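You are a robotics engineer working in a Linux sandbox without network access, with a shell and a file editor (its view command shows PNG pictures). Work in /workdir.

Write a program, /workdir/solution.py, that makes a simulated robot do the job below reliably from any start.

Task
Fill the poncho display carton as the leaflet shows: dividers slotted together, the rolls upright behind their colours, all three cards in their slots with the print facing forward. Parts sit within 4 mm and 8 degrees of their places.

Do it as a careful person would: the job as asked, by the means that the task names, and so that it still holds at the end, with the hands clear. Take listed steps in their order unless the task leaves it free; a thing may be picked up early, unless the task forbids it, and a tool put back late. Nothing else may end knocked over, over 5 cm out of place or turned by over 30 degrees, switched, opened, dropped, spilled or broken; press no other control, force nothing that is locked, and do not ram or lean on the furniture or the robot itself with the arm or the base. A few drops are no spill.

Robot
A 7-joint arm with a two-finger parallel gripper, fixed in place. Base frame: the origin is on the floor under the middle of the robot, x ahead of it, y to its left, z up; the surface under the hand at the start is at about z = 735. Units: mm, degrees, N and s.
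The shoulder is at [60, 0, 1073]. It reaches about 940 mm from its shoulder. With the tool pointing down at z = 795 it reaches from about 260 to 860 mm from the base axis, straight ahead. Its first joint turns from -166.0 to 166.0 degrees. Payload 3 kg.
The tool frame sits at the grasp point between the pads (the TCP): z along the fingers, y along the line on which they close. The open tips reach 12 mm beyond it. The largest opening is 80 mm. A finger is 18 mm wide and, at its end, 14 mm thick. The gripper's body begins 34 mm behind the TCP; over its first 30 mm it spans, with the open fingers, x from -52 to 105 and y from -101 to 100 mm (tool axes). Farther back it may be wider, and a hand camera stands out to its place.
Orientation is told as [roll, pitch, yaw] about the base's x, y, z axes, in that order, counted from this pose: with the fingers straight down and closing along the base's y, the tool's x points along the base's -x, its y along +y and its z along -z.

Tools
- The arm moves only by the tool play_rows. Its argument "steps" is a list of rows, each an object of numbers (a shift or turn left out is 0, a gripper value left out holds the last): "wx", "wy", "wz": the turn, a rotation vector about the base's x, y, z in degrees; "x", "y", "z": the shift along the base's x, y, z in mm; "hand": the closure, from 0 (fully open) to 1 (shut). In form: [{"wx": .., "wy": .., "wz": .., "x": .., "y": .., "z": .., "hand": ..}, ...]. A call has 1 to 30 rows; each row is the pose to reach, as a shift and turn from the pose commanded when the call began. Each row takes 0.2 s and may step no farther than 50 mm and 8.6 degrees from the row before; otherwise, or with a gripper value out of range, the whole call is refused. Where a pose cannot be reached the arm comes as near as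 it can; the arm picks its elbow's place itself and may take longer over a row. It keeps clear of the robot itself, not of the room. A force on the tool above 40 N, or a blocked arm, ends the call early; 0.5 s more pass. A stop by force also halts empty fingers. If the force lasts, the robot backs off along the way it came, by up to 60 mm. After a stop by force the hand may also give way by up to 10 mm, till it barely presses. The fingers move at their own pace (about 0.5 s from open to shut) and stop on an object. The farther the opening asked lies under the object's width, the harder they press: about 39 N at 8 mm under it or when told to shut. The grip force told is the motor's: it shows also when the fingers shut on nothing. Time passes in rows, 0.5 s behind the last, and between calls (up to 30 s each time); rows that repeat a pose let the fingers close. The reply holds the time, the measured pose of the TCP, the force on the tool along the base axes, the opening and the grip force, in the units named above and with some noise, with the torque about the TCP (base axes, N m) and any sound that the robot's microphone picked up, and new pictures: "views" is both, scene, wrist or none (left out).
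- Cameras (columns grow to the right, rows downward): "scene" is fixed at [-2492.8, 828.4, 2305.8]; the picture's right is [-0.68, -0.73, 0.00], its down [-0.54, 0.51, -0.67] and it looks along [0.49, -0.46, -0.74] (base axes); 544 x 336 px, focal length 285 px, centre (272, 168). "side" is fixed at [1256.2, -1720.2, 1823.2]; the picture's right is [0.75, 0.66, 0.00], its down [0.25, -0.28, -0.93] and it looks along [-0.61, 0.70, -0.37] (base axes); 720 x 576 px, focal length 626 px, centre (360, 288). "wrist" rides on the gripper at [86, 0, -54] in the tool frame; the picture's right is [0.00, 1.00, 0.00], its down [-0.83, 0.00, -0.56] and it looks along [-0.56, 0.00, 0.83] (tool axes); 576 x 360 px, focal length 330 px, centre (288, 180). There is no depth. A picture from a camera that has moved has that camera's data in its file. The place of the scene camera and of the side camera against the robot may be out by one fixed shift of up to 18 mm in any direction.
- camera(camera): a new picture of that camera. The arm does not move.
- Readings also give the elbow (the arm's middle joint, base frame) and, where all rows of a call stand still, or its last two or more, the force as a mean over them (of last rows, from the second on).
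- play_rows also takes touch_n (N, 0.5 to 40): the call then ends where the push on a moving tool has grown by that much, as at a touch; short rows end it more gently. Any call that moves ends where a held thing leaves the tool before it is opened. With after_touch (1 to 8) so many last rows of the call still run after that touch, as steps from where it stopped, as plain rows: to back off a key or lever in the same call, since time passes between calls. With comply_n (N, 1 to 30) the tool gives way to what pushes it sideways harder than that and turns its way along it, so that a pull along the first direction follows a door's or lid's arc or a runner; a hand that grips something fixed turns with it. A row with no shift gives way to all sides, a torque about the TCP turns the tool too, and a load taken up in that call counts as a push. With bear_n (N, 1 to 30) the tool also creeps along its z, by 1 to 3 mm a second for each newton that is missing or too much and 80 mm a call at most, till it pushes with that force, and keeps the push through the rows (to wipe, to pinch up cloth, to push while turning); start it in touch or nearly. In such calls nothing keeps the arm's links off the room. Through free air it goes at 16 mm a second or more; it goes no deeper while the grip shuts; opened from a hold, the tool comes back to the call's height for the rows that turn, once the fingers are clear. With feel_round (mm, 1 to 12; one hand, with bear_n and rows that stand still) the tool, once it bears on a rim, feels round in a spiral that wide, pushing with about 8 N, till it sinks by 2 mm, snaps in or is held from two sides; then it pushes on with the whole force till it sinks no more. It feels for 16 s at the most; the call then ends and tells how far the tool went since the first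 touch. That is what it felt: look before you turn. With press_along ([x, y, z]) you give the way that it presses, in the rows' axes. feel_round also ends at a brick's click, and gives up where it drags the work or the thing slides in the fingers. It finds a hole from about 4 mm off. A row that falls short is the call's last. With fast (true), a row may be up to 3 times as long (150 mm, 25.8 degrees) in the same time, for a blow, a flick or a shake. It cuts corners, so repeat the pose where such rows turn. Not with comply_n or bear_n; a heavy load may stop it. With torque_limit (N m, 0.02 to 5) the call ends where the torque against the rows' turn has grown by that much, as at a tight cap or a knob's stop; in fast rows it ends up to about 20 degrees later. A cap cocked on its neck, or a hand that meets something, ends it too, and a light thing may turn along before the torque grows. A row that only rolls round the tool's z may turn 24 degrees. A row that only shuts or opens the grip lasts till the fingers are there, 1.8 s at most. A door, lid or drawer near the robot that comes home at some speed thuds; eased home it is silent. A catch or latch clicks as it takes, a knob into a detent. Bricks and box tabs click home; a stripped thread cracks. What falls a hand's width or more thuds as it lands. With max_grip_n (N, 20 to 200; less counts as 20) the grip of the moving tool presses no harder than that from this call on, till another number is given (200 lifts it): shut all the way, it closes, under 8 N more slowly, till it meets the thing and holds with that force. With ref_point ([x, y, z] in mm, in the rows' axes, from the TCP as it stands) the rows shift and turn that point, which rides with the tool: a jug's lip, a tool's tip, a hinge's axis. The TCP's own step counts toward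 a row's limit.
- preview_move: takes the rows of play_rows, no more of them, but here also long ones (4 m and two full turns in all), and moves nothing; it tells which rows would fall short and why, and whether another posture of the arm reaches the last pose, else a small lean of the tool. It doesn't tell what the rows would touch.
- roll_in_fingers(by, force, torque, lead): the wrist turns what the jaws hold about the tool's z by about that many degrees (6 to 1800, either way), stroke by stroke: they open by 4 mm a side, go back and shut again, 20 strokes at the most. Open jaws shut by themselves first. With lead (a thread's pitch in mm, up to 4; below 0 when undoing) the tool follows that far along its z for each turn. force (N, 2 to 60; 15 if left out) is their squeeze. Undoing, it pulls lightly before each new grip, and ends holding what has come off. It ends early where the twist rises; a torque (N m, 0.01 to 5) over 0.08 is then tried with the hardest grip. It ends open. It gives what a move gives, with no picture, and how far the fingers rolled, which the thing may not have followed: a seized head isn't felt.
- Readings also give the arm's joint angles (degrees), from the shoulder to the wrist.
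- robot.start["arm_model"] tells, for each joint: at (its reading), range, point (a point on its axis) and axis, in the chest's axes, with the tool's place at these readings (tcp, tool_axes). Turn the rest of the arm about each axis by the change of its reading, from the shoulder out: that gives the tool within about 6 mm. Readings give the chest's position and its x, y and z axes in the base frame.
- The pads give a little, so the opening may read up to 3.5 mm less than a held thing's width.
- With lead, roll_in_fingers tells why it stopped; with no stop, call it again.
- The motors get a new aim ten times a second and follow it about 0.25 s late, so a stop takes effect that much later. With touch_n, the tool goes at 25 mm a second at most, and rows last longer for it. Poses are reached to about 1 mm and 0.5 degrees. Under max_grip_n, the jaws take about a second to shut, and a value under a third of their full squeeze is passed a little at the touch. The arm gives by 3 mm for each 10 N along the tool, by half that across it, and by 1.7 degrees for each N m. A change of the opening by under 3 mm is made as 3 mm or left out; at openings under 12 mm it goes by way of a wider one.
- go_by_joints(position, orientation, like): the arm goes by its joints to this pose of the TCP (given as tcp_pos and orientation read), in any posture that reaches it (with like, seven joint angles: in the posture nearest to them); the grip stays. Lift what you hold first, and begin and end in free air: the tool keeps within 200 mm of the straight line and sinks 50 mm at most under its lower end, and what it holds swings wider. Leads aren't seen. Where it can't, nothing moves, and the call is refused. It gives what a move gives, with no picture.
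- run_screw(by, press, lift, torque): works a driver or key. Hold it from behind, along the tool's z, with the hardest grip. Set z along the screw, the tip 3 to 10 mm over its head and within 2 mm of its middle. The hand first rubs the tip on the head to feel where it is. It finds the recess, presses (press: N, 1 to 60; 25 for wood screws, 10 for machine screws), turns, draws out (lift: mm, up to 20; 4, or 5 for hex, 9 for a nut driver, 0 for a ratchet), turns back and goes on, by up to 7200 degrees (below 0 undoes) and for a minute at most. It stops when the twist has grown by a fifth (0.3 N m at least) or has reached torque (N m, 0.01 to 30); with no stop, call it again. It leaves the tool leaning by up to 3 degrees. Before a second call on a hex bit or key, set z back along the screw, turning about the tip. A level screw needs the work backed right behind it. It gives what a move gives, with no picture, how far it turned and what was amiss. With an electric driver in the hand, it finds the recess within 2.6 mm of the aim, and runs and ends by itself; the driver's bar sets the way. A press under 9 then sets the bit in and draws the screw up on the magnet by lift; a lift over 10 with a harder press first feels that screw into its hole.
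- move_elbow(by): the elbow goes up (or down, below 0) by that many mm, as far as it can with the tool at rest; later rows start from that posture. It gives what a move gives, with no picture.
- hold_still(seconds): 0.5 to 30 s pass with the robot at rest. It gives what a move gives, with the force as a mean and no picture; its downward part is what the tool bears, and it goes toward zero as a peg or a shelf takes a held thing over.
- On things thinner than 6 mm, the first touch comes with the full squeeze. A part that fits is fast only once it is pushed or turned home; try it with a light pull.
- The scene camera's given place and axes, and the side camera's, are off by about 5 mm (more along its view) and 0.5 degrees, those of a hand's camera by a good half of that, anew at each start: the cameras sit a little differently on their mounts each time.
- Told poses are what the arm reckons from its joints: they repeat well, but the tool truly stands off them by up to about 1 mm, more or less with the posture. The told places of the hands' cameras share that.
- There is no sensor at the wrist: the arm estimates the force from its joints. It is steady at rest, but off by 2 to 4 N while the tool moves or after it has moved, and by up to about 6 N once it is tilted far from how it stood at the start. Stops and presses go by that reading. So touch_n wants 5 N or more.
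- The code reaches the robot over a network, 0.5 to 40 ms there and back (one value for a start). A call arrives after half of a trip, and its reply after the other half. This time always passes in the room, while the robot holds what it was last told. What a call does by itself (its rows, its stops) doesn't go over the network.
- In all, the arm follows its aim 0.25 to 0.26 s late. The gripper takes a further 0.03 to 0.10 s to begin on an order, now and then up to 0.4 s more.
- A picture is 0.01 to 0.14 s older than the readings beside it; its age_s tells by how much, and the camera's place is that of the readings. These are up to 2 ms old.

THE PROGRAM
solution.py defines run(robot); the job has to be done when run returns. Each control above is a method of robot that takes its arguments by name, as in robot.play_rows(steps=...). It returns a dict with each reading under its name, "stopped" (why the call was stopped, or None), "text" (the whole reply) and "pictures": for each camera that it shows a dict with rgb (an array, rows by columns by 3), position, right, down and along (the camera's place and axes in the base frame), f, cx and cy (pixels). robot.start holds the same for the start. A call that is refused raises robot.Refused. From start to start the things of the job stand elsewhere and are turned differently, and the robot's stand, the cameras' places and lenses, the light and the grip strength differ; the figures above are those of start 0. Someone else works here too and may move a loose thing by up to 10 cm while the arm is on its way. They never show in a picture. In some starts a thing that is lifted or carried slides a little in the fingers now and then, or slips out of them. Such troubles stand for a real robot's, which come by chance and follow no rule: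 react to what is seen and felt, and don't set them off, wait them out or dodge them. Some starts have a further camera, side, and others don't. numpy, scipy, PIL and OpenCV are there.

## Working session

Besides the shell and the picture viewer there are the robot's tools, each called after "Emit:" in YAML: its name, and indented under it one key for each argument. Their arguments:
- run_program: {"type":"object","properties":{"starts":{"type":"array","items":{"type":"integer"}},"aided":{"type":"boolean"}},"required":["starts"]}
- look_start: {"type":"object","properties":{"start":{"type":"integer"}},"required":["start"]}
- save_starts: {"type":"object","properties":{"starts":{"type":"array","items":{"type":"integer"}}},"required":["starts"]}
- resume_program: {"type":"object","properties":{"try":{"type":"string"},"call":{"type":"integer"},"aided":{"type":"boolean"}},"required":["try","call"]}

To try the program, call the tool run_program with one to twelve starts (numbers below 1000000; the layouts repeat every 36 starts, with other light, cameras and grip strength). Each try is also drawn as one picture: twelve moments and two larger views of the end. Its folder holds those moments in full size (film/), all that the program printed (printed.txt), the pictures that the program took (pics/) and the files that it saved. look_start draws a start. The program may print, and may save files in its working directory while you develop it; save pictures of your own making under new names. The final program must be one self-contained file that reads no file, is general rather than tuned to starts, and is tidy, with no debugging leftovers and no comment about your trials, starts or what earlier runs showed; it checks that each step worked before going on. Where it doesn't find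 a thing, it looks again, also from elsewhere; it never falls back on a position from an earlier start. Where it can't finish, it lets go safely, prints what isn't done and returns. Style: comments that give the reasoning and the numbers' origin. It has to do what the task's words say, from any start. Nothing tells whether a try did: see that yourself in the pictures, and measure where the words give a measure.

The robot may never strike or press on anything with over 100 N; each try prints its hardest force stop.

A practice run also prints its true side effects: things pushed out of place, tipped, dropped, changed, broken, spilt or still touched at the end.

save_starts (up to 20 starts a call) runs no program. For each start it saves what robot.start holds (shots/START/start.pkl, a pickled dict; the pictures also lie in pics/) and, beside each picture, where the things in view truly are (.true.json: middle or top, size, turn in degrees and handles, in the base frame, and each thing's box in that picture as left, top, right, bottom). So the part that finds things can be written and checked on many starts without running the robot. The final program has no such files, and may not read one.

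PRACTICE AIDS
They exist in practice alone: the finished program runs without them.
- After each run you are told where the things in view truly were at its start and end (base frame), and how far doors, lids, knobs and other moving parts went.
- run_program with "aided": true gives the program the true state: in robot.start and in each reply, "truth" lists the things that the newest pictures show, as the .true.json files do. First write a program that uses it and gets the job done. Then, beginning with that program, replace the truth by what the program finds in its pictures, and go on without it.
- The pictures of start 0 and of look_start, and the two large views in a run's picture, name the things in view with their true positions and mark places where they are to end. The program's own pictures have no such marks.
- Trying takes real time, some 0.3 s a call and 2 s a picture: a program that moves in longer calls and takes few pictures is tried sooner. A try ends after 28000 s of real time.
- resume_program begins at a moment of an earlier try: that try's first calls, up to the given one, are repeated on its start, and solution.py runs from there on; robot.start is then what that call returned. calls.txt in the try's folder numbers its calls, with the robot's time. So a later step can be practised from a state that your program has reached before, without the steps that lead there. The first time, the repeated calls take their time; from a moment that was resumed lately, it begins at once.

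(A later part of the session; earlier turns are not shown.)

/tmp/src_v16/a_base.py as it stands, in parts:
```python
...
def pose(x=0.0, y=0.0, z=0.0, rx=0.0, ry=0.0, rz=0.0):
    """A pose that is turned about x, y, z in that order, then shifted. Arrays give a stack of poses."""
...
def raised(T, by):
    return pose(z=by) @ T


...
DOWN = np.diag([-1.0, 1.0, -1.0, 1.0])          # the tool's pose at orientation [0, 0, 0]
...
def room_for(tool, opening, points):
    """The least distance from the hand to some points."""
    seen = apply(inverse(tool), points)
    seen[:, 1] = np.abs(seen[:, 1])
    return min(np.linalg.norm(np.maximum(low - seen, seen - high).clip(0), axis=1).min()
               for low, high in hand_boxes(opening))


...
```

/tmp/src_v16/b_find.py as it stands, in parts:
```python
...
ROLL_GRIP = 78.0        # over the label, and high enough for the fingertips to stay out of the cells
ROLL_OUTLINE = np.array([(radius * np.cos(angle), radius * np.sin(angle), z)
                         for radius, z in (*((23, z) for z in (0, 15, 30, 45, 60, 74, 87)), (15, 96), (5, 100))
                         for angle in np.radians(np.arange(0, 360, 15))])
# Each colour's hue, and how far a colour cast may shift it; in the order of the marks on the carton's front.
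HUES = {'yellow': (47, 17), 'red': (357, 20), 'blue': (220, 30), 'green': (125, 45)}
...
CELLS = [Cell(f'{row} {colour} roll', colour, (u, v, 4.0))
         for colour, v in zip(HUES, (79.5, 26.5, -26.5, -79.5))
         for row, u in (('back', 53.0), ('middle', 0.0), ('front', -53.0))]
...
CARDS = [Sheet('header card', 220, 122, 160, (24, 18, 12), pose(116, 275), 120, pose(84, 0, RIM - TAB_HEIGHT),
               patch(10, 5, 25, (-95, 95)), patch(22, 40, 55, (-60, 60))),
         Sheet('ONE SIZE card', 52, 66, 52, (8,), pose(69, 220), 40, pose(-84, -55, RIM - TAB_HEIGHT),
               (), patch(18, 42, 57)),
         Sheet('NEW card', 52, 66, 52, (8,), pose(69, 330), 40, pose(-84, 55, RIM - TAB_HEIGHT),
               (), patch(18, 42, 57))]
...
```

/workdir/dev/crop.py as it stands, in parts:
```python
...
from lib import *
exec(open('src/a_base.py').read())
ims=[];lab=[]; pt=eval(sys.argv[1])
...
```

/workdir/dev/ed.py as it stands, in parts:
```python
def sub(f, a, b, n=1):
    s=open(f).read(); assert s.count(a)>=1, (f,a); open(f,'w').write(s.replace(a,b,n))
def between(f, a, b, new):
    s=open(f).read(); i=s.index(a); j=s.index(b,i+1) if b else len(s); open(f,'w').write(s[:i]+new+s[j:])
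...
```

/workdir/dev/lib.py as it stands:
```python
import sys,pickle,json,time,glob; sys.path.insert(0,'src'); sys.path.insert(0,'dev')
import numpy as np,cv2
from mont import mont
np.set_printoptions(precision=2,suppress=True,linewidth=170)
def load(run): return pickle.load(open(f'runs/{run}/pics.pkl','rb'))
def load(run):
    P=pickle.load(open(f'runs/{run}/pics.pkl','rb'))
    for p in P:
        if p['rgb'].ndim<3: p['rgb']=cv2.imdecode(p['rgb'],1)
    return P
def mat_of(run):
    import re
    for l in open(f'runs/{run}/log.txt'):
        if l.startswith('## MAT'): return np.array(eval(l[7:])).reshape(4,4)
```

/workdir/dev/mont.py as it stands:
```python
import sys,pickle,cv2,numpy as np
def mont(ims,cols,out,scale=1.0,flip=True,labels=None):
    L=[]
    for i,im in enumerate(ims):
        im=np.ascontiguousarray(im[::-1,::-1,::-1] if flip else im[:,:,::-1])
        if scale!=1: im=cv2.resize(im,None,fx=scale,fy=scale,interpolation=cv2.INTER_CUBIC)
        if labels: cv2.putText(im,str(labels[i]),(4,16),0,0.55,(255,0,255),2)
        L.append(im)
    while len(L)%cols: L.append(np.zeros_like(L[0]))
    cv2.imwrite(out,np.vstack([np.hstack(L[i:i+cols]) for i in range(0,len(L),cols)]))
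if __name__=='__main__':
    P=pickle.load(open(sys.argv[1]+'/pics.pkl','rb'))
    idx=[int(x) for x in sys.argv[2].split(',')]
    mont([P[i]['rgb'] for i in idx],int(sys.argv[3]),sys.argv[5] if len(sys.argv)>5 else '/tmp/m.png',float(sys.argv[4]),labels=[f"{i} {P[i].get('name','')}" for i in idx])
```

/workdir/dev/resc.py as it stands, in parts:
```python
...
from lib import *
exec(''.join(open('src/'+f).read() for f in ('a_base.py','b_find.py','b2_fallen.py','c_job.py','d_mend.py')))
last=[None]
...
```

View /tmp/m.png

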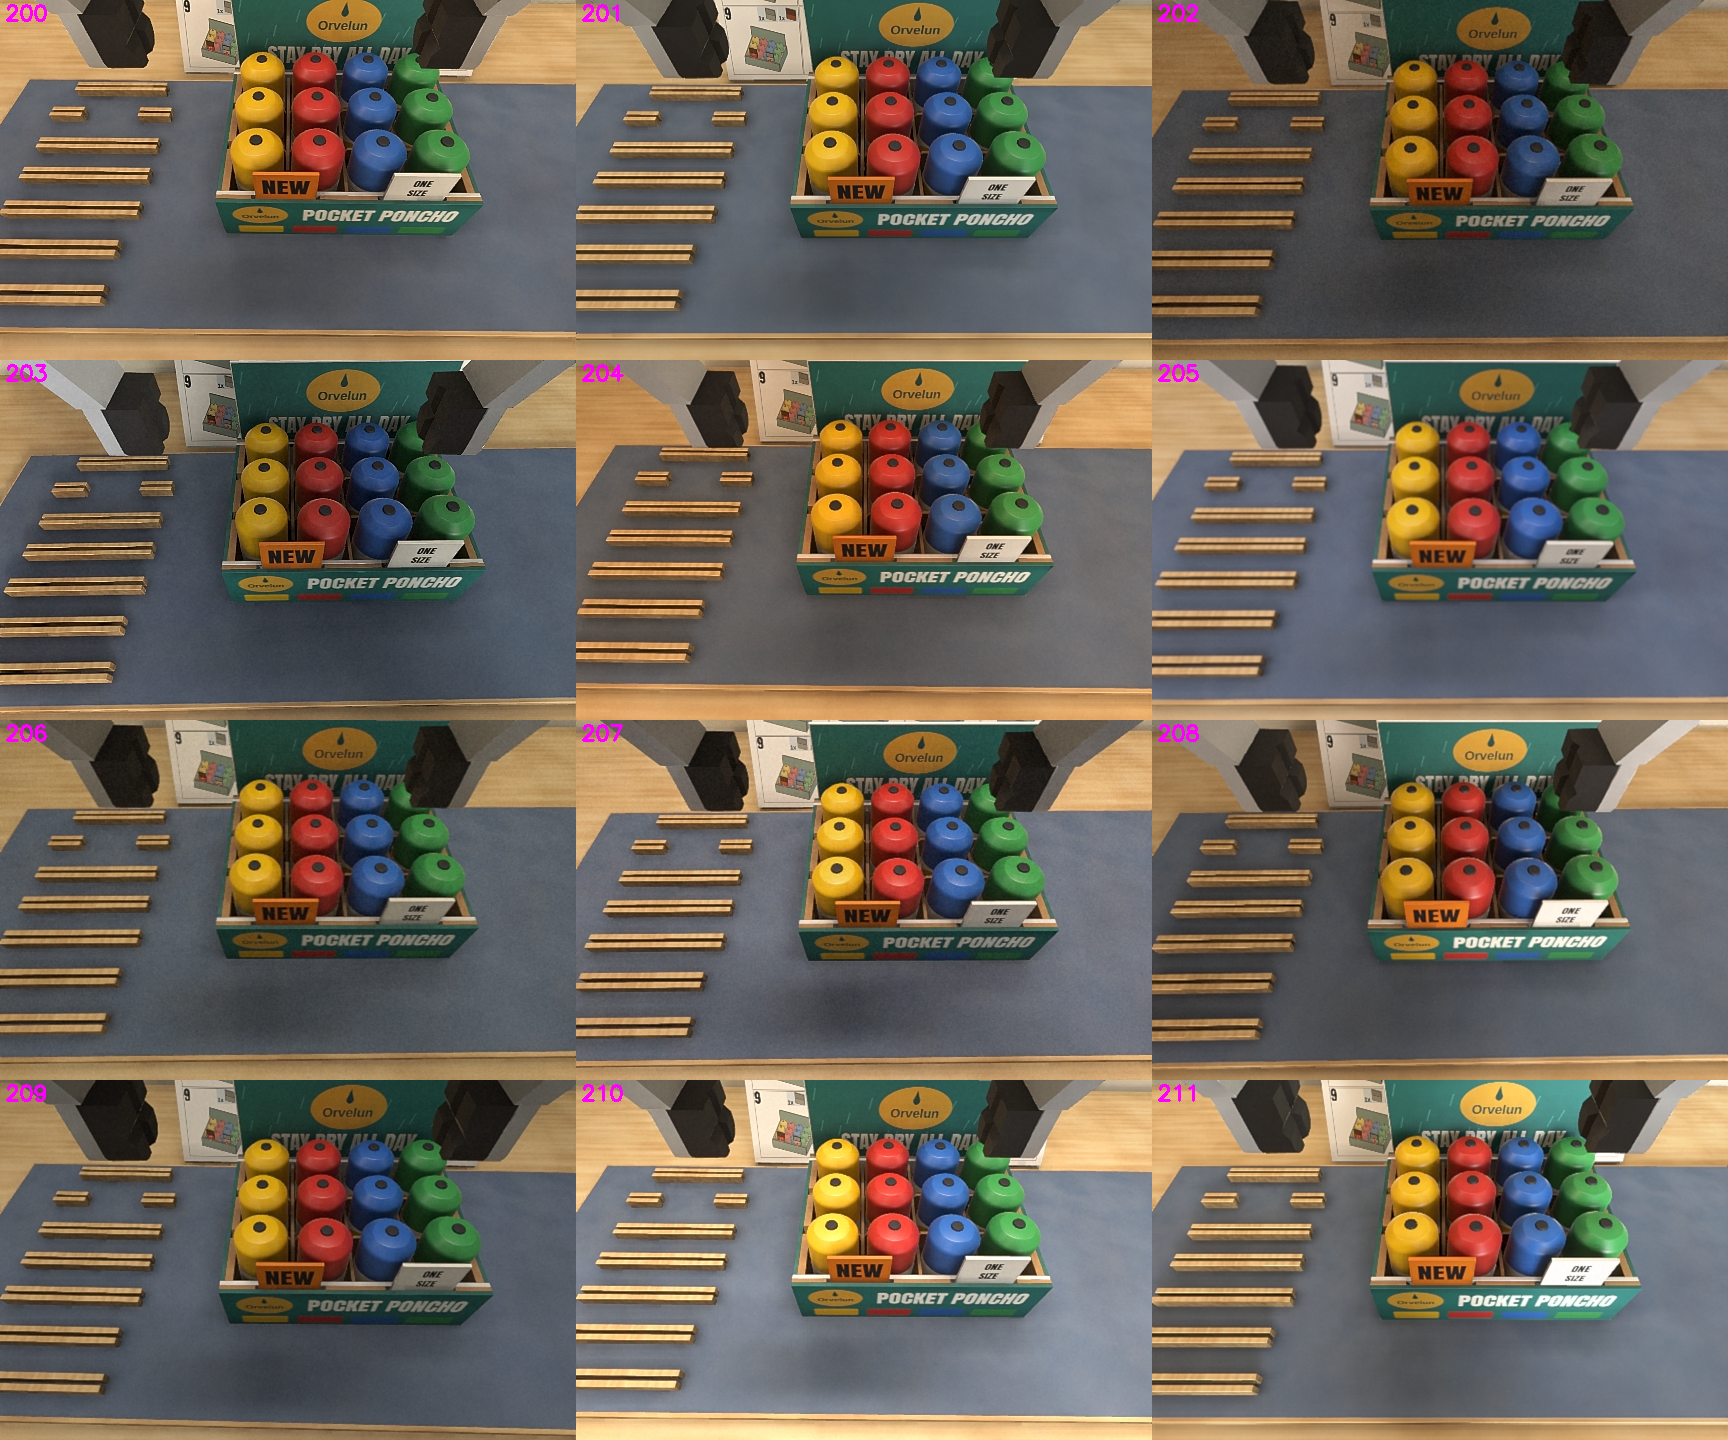

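```bash
cd /workdir; cat > /tmp/t.py <<'E'
import sys,pickle,glob; sys.path.insert(0,'dev')
from lib import *
for r in sorted(glob.glob('runs/03[345]_start*')):
    P=pickle.load(open(r+'/pics.pkl','rb')); out={'y':[],'g':[]}
    for i,p in enumerate(P):
        if p['bench'] is None or not p['truth']: continue
        Ti=np.linalg.inv(p['bench'])
        for t in p['truth']:
            if 'roll' in t['name'] and t['name'][0] in 'yg':
                u,v,z=(Ti@[*t['centre'],1])[:3]
                if abs(u+53)<8 and abs(abs(v)-79.5)<8 and abs(z-54)<3:
                    o=out[t['name'][0]]
                    if not o or o[-1][1]!=t['centre']: o.append((f"{i}:{p['who'].split('/')[0][-12:]}/{p['name']}",t['centre'],round(u+53,1),round(abs(v)-79.5,1),t['tilt']))
    print(r[5:]); 
    for k,o in out.items(): print('  ',k,*[f'[{a[:4]} {float(u)},{float(v)} t{t}]' for a,_,u,v,t in o], 'n',len(P))
E
python3 /tmp/t.py; grep -n "PIC\|##" runs/033_start155/log.txt | tail -42 | cut -c1-150
```

```text
033_start154
   y [28:f 0.4,-1.1 t0] n 64
   g [54:f 0.5,-0.2 t0] [59:f 2.3,0.8 t0] n 64
033_start155
   y [30:f 0.6,0.9 t0] [56:c 2.0,1.3 t0] n 59
   g [48:f 1.1,-0.7 t0] [54:f 3.1,0.3 t0] n 59
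033_start156
   y [30:f 0.2,0.4 t0] [53:f 0.9,-0.1 t0] n 58
   g [48:f 0.5,0.3 t0] [53:f 2.7,0.9 t0] n 58
033_start157
   y [36:f 1.2,0.5 t0] [46:f 2.0,-0.1 t0] n 80
   g [59:f 0.5,0.3 t0] [73:f 0.5,1.1 t0] n 80
033_start158
   y [33:f -0.1,-0.8 t0] n 139
   g n 139
033_start159
   y [104: -0.3,-1.2 t0] [122: 0.2,-0.4 t0] [127: -1.0,-1.3 t0] [143: -0.1,-0.8 t0] n 330
   g [122: -0.9,1.2 t0] n 330
034_start160
   y n 27
   g n 27
034_start161
   y [28:f 1.1,0.4 t0] [102: 2.5,0.9 t0] n 105
   g [61:f 0.2,-0.0 t0] [100: 3.8,0.6 t0] n 105
034_start162
   y [29:f 1.3,0.4 t0] [79:f -1.8,-4.0 t0] [343: 2.2,0.8 t0] n 346
   g [47:f -0.5,-0.3 t0] [79:f -0.1,4.8 t0] [158: 3.3,1.3 t0] n 346
034_start163
   y [28:f 1.1,-0.5 t0] n 127
   g [73:f 0.7,-0.6 t0] [89:f -0.1,-0.4 t0] n 127
034_start164
   y [30:f 0.2,0.3 t0] n 121
   g [53:f -0.1,1.2 t0] n 121
034_start165
   y [115: -0.6,0.8 t0] n 197
   g [88:f -0.7,-0.7 t0] [192: 3.3,0.7 t0] n 197
034_start166
   y [183: -0.1,1.1 t0] [279: 0.4,0.6 t0] [386: 0.8,1.0 t0] n 402
   g [254: 0.9,-0.3 t0] [280: 0.2,0.5 t0] [323: 0.9,-0.1 t0] [395: 2.8,0.4 t0] n 402
034_start167
   y [30:f 1.3,0.4 t0] [96:f -0.9,0.5 t0] [124: -1.0,0.5 t0] n 194
   g [48:f 1.3,-0.4 t0] [51:f 0.4,0.3 t0] [124: -0.1,0.3 t0] n 194
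035_start160
   y [33:f 1.0,0.9 t0] n 209
   g [134: 0.4,-0.5 t0] [172: 1.2,-1.8 t0] n 209
035_start163
   y [28:f -0.1,0.3 t0] [159: -1.9,-0.2 t0] [189: 0.9,1.1 t0] n 192
   g [59:f 0.4,-0.3 t0] [86:f 4.5,0.5 t0] [159: 2.6,0.4 t0] n 192
035_start164
   y [30:f 1.5,0.3 t0] n 142
   g [81:f 1.2,-0.3 t0] [137: 3.2,1.8 t0] n 142
035_start167
   y [30:f 0.5,0.4 t0] [99:c 2.4,0.9 t0] n 102
   g [48:f 0.6,-0.1 t0] [75:f 3.8,1.3 t0] n 102
365:## track 14 [-0.    0.04] 0.02
368:## placed green True -0.00
375:316 t=580.5 fit_rolls/fit_roll/take_roll/look  p=[  94.41 -338.74  163.1 ] F=[0.3, 1.6, 0.2] w=59.5 g=0.0 q3=-0.6 PIC 46
376:## roll green 0 [0.29 1.03 0.  ]
383:323 t=590.7 fit_rolls/fit_roll/check_carton/look_at/look  p=[-58.66 -58.87 257.3 ] F=[2.0, 1.7, -1.0] w=45.5 g=23.7 q3=-8.3 PIC 47
384:## track 14 [-0.09  0.01] 0.00
387:## placed green True 0.10
393:331 t=603.4 fit_rolls/check_cells/rolls_in_carton/look_at/look  p=[ -0.01   2.18 303.5 ] F=[0.9, 0.1, -0.8] w=80.1 g=0.1 q3=-20.9 PIC 48
394:## track 15 [0.25 0.04] -0.01
395:## cells 12
397:333 t=607.4 fit_sheets/see_sheet/look_at/look  p=[ 54.63 277.58 282.9 ] F=[2.3, -0.1, -0.1] w=80.1 g=0.0 q3=-2.7 PIC 49
398:## sheet header_card [-2.76  0.47  0.  ] 0.48
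399:## grip header card 0 90 -2.50 0 24
410:344 t=626.6 fit_sheets/fit_sheet/insert_sheet/check_carton/look_at/look  p=[  0.05 -82.71 257.7 ] F=[1.6, 1.4, 1.0] w=3.1 g=30.0 q3=-2.9 PIC 50
411:## track 10 [-0.1  -0.17] -0.02
416:## seated header_card 0 -6 False 36.50 [-0.05  1.86 36.84]
417:## MISSED
423:## levelled -0.30
425:## levelled -0.40
429:358 t=656.2 fit_sheets/fit_sheet/insert_sheet/check_carton/look_at/look  p=[  0.46 -82.54 257.4 ] F=[0.8, 1.9, 0.0] w=3.1 g=30.1 q3=1.3 PIC 51
430:## track 10 [-0.05  0.3 ] -0.05
436:## seated header_card 0 -6 True 0.80 [ 0.66 -0.65  0.8 ]
443:370 t=677.3 fit_sheets/see_sheet/look_at/look  p=[  8.11 222.1  227.4 ] F=[1.8, 1.5, -1.2] w=80.1 g=0.0 q3=-3.1 PIC 52
444:## sheet ONE_SIZE_card [-1.97  0.2   0.  ] 0.60
445:## grip ONE SIZE card 0 90 0.00 0 8
455:380 t=698.1 fit_sheets/fit_sheet/insert_sheet/check_carton/look_at/look  p=[ -0.27 -82.57 257.1 ] F=[-0.6, 1.8, -2.0] w=3.1 g=30.5 q3=0.8 PIC 53
456:## track 12 [0.06 0.18] 0.06
461:## seated ONE_SIZE_card 0 14 True 14.40 [ 0.42 -0.98 14.4 ]
469:## pressed 0.80
475:397 t=730.6 fit_sheets/see_sheet/look_at/look  p=[  7.54 332.78 227.1 ] F=[0.9, 0.8, 0.5] w=79.8 g=0.0 q3=-1.1 PIC 54
476:## sheet NEW_card [-1.2   0.51  0.  ] 0.58
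477:## grip NEW card 0 90 0.00 0 8
487:407 t=750.5 fit_sheets/fit_sheet/insert_sheet/check_carton/look_at/look  p=[ -0.14 -82.75 257.  ] F=[0.8, 1.4, -2.6] w=3.1 g=29.8 q3=0.5 PIC 55
488:## track 12 [ 0.13 -0.1 ] -0.03
493:## seated NEW_card 0 15 True 14.90 [-0.26 -0.48 14.9 ]
501:## pressed 1.00
506:423 t=781.1 check_cards/see_sheet/look_at/look  p=[ 23.46  -0.22 316.4 ] F=[-0.3, 1.0, -2.2] w=80.1 g=0.2 q3=-0.2 PIC 56
507:## sheet header_card [ 0.51 -1.27  0.  ] 0.45
509:425 t=783.9 check_cards/see_sheet/look_at/look  p=[-143.8   -55.39  260.1 ] F=[0.3, 0.5, -0.4] w=80.1 g=0.1 q3=-1.4 PIC 57
510:## sheet ONE_SIZE_card [ 0.32 -0.57  0.  ] 0.60
512:427 t=787.5 check_cards/see_sheet/look_at/look  p=[-144.54   55.55  260.3 ] F=[1.3, 0.6, 0.4] w=80.1 g=0.1 q3=6.4 PIC 58
513:## sheet NEW_card [-0.18 -0.34  0.  ] 0.60
```

```bash
cd /workdir; sed -n 455,475p runs/033_start155/log.txt | cut -c1-220; echo; grep -n "ONE_SIZE_card" runs/033_start15[4-7]/log.txt | grep seated; awk '/## grip ONE SIZE/{f=1} f{print} /## grip NEW/{exit}' runs/033_start156/log.txt | tail -24 | cut -c1-220
```

```text
380 t=698.1 fit_sheets/fit_sheet/insert_sheet/check_carton/look_at/look  p=[ -0.27 -82.57 257.1 ] F=[-0.6, 1.8, -2.0] w=3.1 g=30.5 q3=0.8 PIC 53
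## track 12 [0.06 0.18] 0.06
381 t=699.4 fit_sheets/fit_sheet/insert_sheet/enter_slot/go/swing  p=[-84.51 -68.58 252.4 ] F=[2.1, 2.4, -1.0] w=3.1 g=30.0 q3=9.7
382 t=702.7 fit_sheets/fit_sheet/insert_sheet/enter_slot/go {'touch_n': 15} p=[-84.23 -68.58 183.3 ] F=[1.0, 0.7, 0.5] w=3.1 g=29.7 q3=10.0
383 t=703.8 fit_sheets/fit_sheet/insert_sheet/enter_slot  p=[-83.98 -65.75 158.9 ] F=[0.6, 0.9, 0.8] w=3.1 g=30.3 q3=10.2
384 t=708.7 fit_sheets/fit_sheet/insert_sheet/enter_slot {'touch_n': 8} p=[-83.58 -56.19 105.9 ] F=[1.4, 0.4, -0.8] w=3.1 g=30.5 q3=5.9
## seated ONE_SIZE_card 0 14 True 14.40 [ 0.42 -0.98 14.4 ]
385 t=709.7 fit_sheets/fit_sheet/let_go/set_jaws {'max_grip_n': 200} p=[-83.58 -56.05 105.8 ] F=[1.7, 0.9, -0.6] w=14.0 g=0.0 q3=5.9
386 t=711.0 fit_sheets/fit_sheet/let_go  p=[-84.16 -55.49 145.5 ] F=[1.0, 0.7, -1.5] w=14.0 g=0.1 q3=6.8
387 t=712.1 fit_sheets/fit_sheet/press_home/set_jaws {'max_grip_n': 20} p=[-84.08 -55.56 145.3 ] F=[1.2, 0.7, -1.2] w=0.0 g=0.1 q3=6.8
388 t=713.2 fit_sheets/fit_sheet/press_home/go  p=[-84.71 -56.35 230.2 ] F=[0.6, 1.1, -4.1] w=0.0 g=0.1 q3=7.8
389 t=716.1 fit_sheets/fit_sheet/press_home/go/swing  p=[-84.45 -54.79 230.2 ] F=[1.6, 0.5, -0.9] w=0.0 g=0.0 q3=5.4
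390 t=720.1 fit_sheets/fit_sheet/press_home/go {'touch_n': 15} p=[-83.74 -54.92 143.1 ] F=[0.8, 1.0, 0.3] w=0.0 g=0.1 q3=1.2
391 t=723.6 fit_sheets/fit_sheet/press_home {'touch_n': 7} p=[-83.81 -54.57 111.8 ] F=[0.5, 2.4, 0.1] w=0.0 g=0.1 q3=1.3 STOP: stopped in row 14 touch
## pressed 0.80
392 t=724.3 fit_sheets/fit_sheet/press_home  p=[-84.8  -54.44 146.  ] F=[1.3, 1.8, -1.1] w=0.0 g=0.1 q3=1.6
393 t=725.5 fit_sheets/see_sheet/set_jaws {'max_grip_n': 200} p=[-84.45 -54.51 146.  ] F=[1.0, 1.7, -0.2] w=79.8 g=0.0 q3=1.6
394 t=726.6 fit_sheets/see_sheet/look_at/go  p=[-84.23 -55.14 229.8 ] F=[2.2, 0.8, -1.6] w=79.8 g=0.1 q3=2.2
395 t=728.9 fit_sheets/see_sheet/look_at/go/swing  p=[  7.69 332.36 230.  ] F=[1.3, 1.3, -0.5] w=79.8 g=0.1 q3=-1.2
396 t=729.6 fit_sheets/see_sheet/look_at/go {'touch_n': 15} p=[  7.54 332.78 226.9 ] F=[1.2, 0.8, 0.5] w=79.8 g=0.1 q3=-1.1
397 t=730.6 fit_sheets/see_sheet/look_at/look  p=[  7.54 332.78 227.1 ] F=[0.9, 0.8, 0.5] w=79.8 g=0.0 q3=-1.1 PIC 54

runs/033_start154/log.txt:488:## seated ONE_SIZE_card 0 15 True 15.40 [-0.16 -1.06 15.4 ]
runs/033_start155/log.txt:461:## seated ONE_SIZE_card 0 14 True 14.40 [ 0.42 -0.98 14.4 ]
runs/033_start156/log.txt:442:## seated ONE_SIZE_card 0 14 True 14.40 [ 0.4  -0.74 14.4 ]
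runs/033_start157/log.txt:559:## seated ONE_SIZE_card 0 15 False 33.10 [ 0.24  0.85 33.54]
runs/033_start157/log.txt:577:## seated ONE_SIZE_card 0 15 True 15.20 [ 0.15 -1.14 15.2 ]
365 t=666.1 _sheets/fit_sheet/insert_sheet/check_carton/look_at/go/swing  p=[  0.18 -82.8  257.38] F=[0.4, 1.1, 1.5] w=3.0 g=43.4 q3=-3.8
366 t=667.0 fit_sheets/fit_sheet/insert_sheet/check_carton/look_at/look  p=[  0.26 -82.73 257.38] F=[0.3, 1.1, 0.4] w=3.0 g=42.8 q3=-3.9 PIC 52
## track 12 [-0.25 -0.21] 0.04
367 t=668.2 fit_sheets/fit_sheet/insert_sheet/enter_slot/go/swing  p=[-83.45 -67.88 251.98] F=[0.5, 1.9, 1.0] w=3.0 g=43.0 q3=10.1
368 t=671.5 fit_sheets/fit_sheet/insert_sheet/enter_slot/go {'touch_n': 15} p=[-84.08 -68.37 183.38] F=[0.4, 2.1, 3.1] w=3.0 g=43.2 q3=10.7
369 t=672.6 fit_sheets/fit_sheet/insert_sheet/enter_slot  p=[-84.3  -65.19 158.98] F=[0.1, -0.2, 1.7] w=3.0 g=43.1 q3=11.1
370 t=677.5 fit_sheets/fit_sheet/insert_sheet/enter_slot {'touch_n': 8} p=[-83.9  -55.57 105.58] F=[-0.7, 1.2, 0.3] w=3.0 g=43.2 q3=7.5
## seated ONE_SIZE_card 0 14 True 14.40 [ 0.4  -0.74 14.4 ]
371 t=678.5 fit_sheets/fit_sheet/let_go/set_jaws {'max_grip_n': 200} p=[-83.83 -55.64 105.68] F=[0.6, 0.2, -0.3] w=14.0 g=0.0 q3=7.6
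372 t=679.8 fit_sheets/fit_sheet/let_go  p=[-84.61 -55.86 145.18] F=[0.5, 0.1, -0.6] w=14.0 g=0.1 q3=8.6
373 t=680.7 fit_sheets/fit_sheet/press_home/set_jaws {'max_grip_n': 20} p=[-84.61 -55.86 145.18] F=[0.6, 0.2, -0.5] w=0.0 g=25.7 q3=8.5
374 t=681.8 fit_sheets/fit_sheet/press_home/go  p=[-84.04 -55.86 230.58] F=[1.5, 0.4, 0.5] w=0.0 g=25.3 q3=9.1
375 t=684.7 fit_sheets/fit_sheet/press_home/go/swing  p=[-83.98 -55.08 229.88] F=[0.1, 0.6, -0.3] w=0.0 g=25.0 q3=3.6
376 t=688.6 fit_sheets/fit_sheet/press_home/go {'touch_n': 15} p=[-83.98 -54.94 142.68] F=[0.6, 0.7, 2.6] w=0.0 g=25.3 q3=4.4
377 t=692.1 fit_sheets/fit_sheet/press_home {'touch_n': 7} p=[-83.2  -54.87 111.08] F=[0.1, 0.7, 2.4] w=0.0 g=25.7 q3=4.4 STOP: stopped in row 14 touch
## pressed 0.08
378 t=692.8 fit_sheets/fit_sheet/press_home  p=[-83.69 -54.94 145.18] F=[0.4, 1.0, -1.7] w=0.0 g=25.2 q3=5.0
379 t=693.9 fit_sheets/see_sheet/set_jaws {'max_grip_n': 200} p=[-83.83 -54.94 145.58] F=[0.5, 0.8, -1.1] w=79.6 g=0.1 q3=5.0
380 t=695.1 fit_sheets/see_sheet/look_at/go  p=[-84.33 -55.29 229.58] F=[-0.1, 0.3, -1.2] w=79.6 g=0.0 q3=5.6
381 t=697.8 fit_sheets/see_sheet/look_at/go/swing  p=[  9.86 332.78 229.88] F=[1.1, -0.5, 1.4] w=79.6 g=0.0 q3=-1.4
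382 t=698.5 fit_sheets/see_sheet/look_at/go {'touch_n': 15} p=[ 10.07 332.14 226.88] F=[-0.2, 0.3, 1.4] w=79.6 g=0.0 q3=-1.3
383 t=699.4 fit_sheets/see_sheet/look_at/look  p=[ 10.14 332.22 227.08] F=[-0.2, 0.2, 1.5] w=79.6 g=0.0 q3=-1.3 PIC 53
## sheet NEW_card [-1.24 -1.14  0.  ] 0.57
## grip NEW card 0 90 0.00 0 8
```

```bash
cd /workdir; cat > /tmp/d.py <<'E'
import sys,time; sys.path.insert(0,'dev')
from lib import *
src=''.join(open('src/'+f).read() for f in ('a_base.py','b_find.py'))
src=src.replace("(15, 96), (5, 100))","(21, 89), (19, 91.5), (17, 94), (15, 96), (5, 100))").replace("np.arange(0, 360, 15))])","np.arange(0, 360, 5))])")
exec(src)
obs=np.vstack([np.array(c.place)+ROLL_OUTLINE for c in CELLS])
for sheet in CARDS[1:]:
  for depth in (8,5):
   for sh in (0,2.7*np.sign(sheet.seat[1,3])):
    grip=pose(0,-sh,sheet.height-depth)@pose(rz=90)@DOWN
    seated=sheet.seat@pose(0,-.7)@grip
    print(sheet.name,depth,sh,[[next((up for up in range(-6,30) if room_for(raised(seated,up),o,obs)>m),30) for m in (1,2)] for o in (3,8,14)])
E
python3 /tmp/d.py; python3 dev/crop.py 330,150,4 033_start155:57
```

```text
ONE SIZE card 8 0 [[16, 18], [18, 19], [20, 21]]
ONE SIZE card 8 -2.7 [[14, 16], [15, 16], [16, 19]]
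ONE SIZE card 5 0 [[13, 15], [15, 16], [17, 18]]
ONE SIZE card 5 -2.7 [[11, 13], [12, 13], [13, 16]]
NEW card 8 0 [[14, 16], [16, 19], [18, 21]]
NEW card 8 2.7 [[14, 16], [16, 19], [18, 21]]
NEW card 5 0 [[11, 13], [13, 16], [15, 18]]
NEW card 5 2.7 [[11, 13], [13, 16], [15, 18]]
```

View /tmp/m.png

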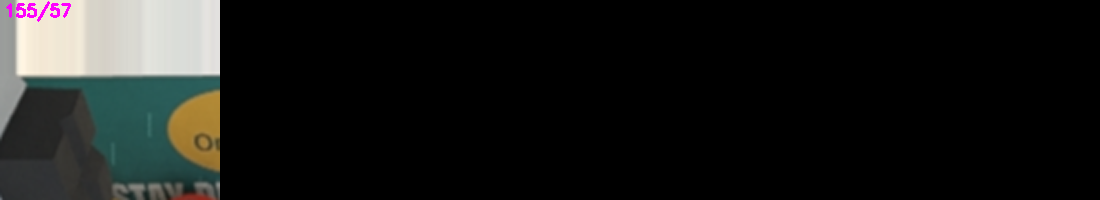

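```bash
cd /workdir; cat > /tmp/e.py <<'E'
exec(open('dev/ed.py').read())
between(B,'ROLL_OUTLINE =','# Each colour','''# Rings of points on a roll; they lie close on its shoulder, which a finger comes near when it fits a small card.
ROLL_OUTLINE = np.array([(np.interp(z, (87, 96, 100), (23, 15, 5)) * np.array([np.cos(angle), np.sin(angle), 0])
                          + (0, 0, z)) for z in (0, 15, 30, 45, 60, 74, 87, 90, 93, 96, 100)
                         for angle in np.radians(np.arange(0, 360, 15))])
''')
sub(B,"52, 66, 52, (8,)","52, 66, 52, (5,)",2)
E
python3 /tmp/e.py; cat > /tmp/e.py <<'E'
exec(open('dev/ed.py').read())
between(B,'ROLL_OUTLINE =','# Each colour','''ROLL_RINGS = [(23, z) for z in (0, 15, 30, 45, 60, 74, 87)] + [(20.5, 90), (18, 93), (15, 96), (5, 100)]
ROLL_OUTLINE = np.array([(radius * np.cos(angle), radius * np.sin(angle), z)
                         for radius, z in ROLL_RINGS for angle in np.radians(np.arange(0, 360, 15))])
''')
sub(B,"# Rings of points on a roll; they lie close on its shoulder, which a finger comes near when it fits a small card.","# Radii and heights; they lie close on the shoulder, which a finger comes near when it fits a small card.")
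E
python3 /tmp/e.py; sed -n 3,14p src/b_find.py; grep -n "(5,)" src/b_find.py; dev/build.sh
```

```text
# ---------------------------------------------------------------- the rolls

ROLL_RADIUS, ROLL_HEIGHT = 23.0, 100.0
CAP_HEIGHT = 97.8       # the edge of the black cap, which is 12 mm across, on the roll's domed top
ROLL_GRIP = 78.0        # over the label, and high enough for the fingertips to stay out of the cells
# Radii and heights; they lie close on the shoulder, which a finger comes near when it fits a small card.
ROLL_RINGS = [(23, z) for z in (0, 15, 30, 45, 60, 74, 87)] + [(20.5, 90), (18, 93), (15, 96), (5, 100)]
ROLL_OUTLINE = np.array([(radius * np.cos(angle), radius * np.sin(angle), z)
                         for radius, z in ROLL_RINGS for angle in np.radians(np.arange(0, 360, 15))])
# Each colour's hue, and how far a colour cast may shift it; in the order of the marks on the carton's front.
HUES = {'yellow': (47, 17), 'red': (357, 20), 'blue': (220, 30), 'green': (125, 45)}
Roll = namedtuple('Roll', 'colour place tint')
106:         Sheet('ONE SIZE card', 52, 66, 52, (5,), pose(69, 220), 40, pose(-84, -55, RIM - TAB_HEIGHT),
108:         Sheet('NEW card', 52, 66, 52, (5,), pose(69, 330), 40, pose(-84, 55, RIM - TAB_HEIGHT),
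```

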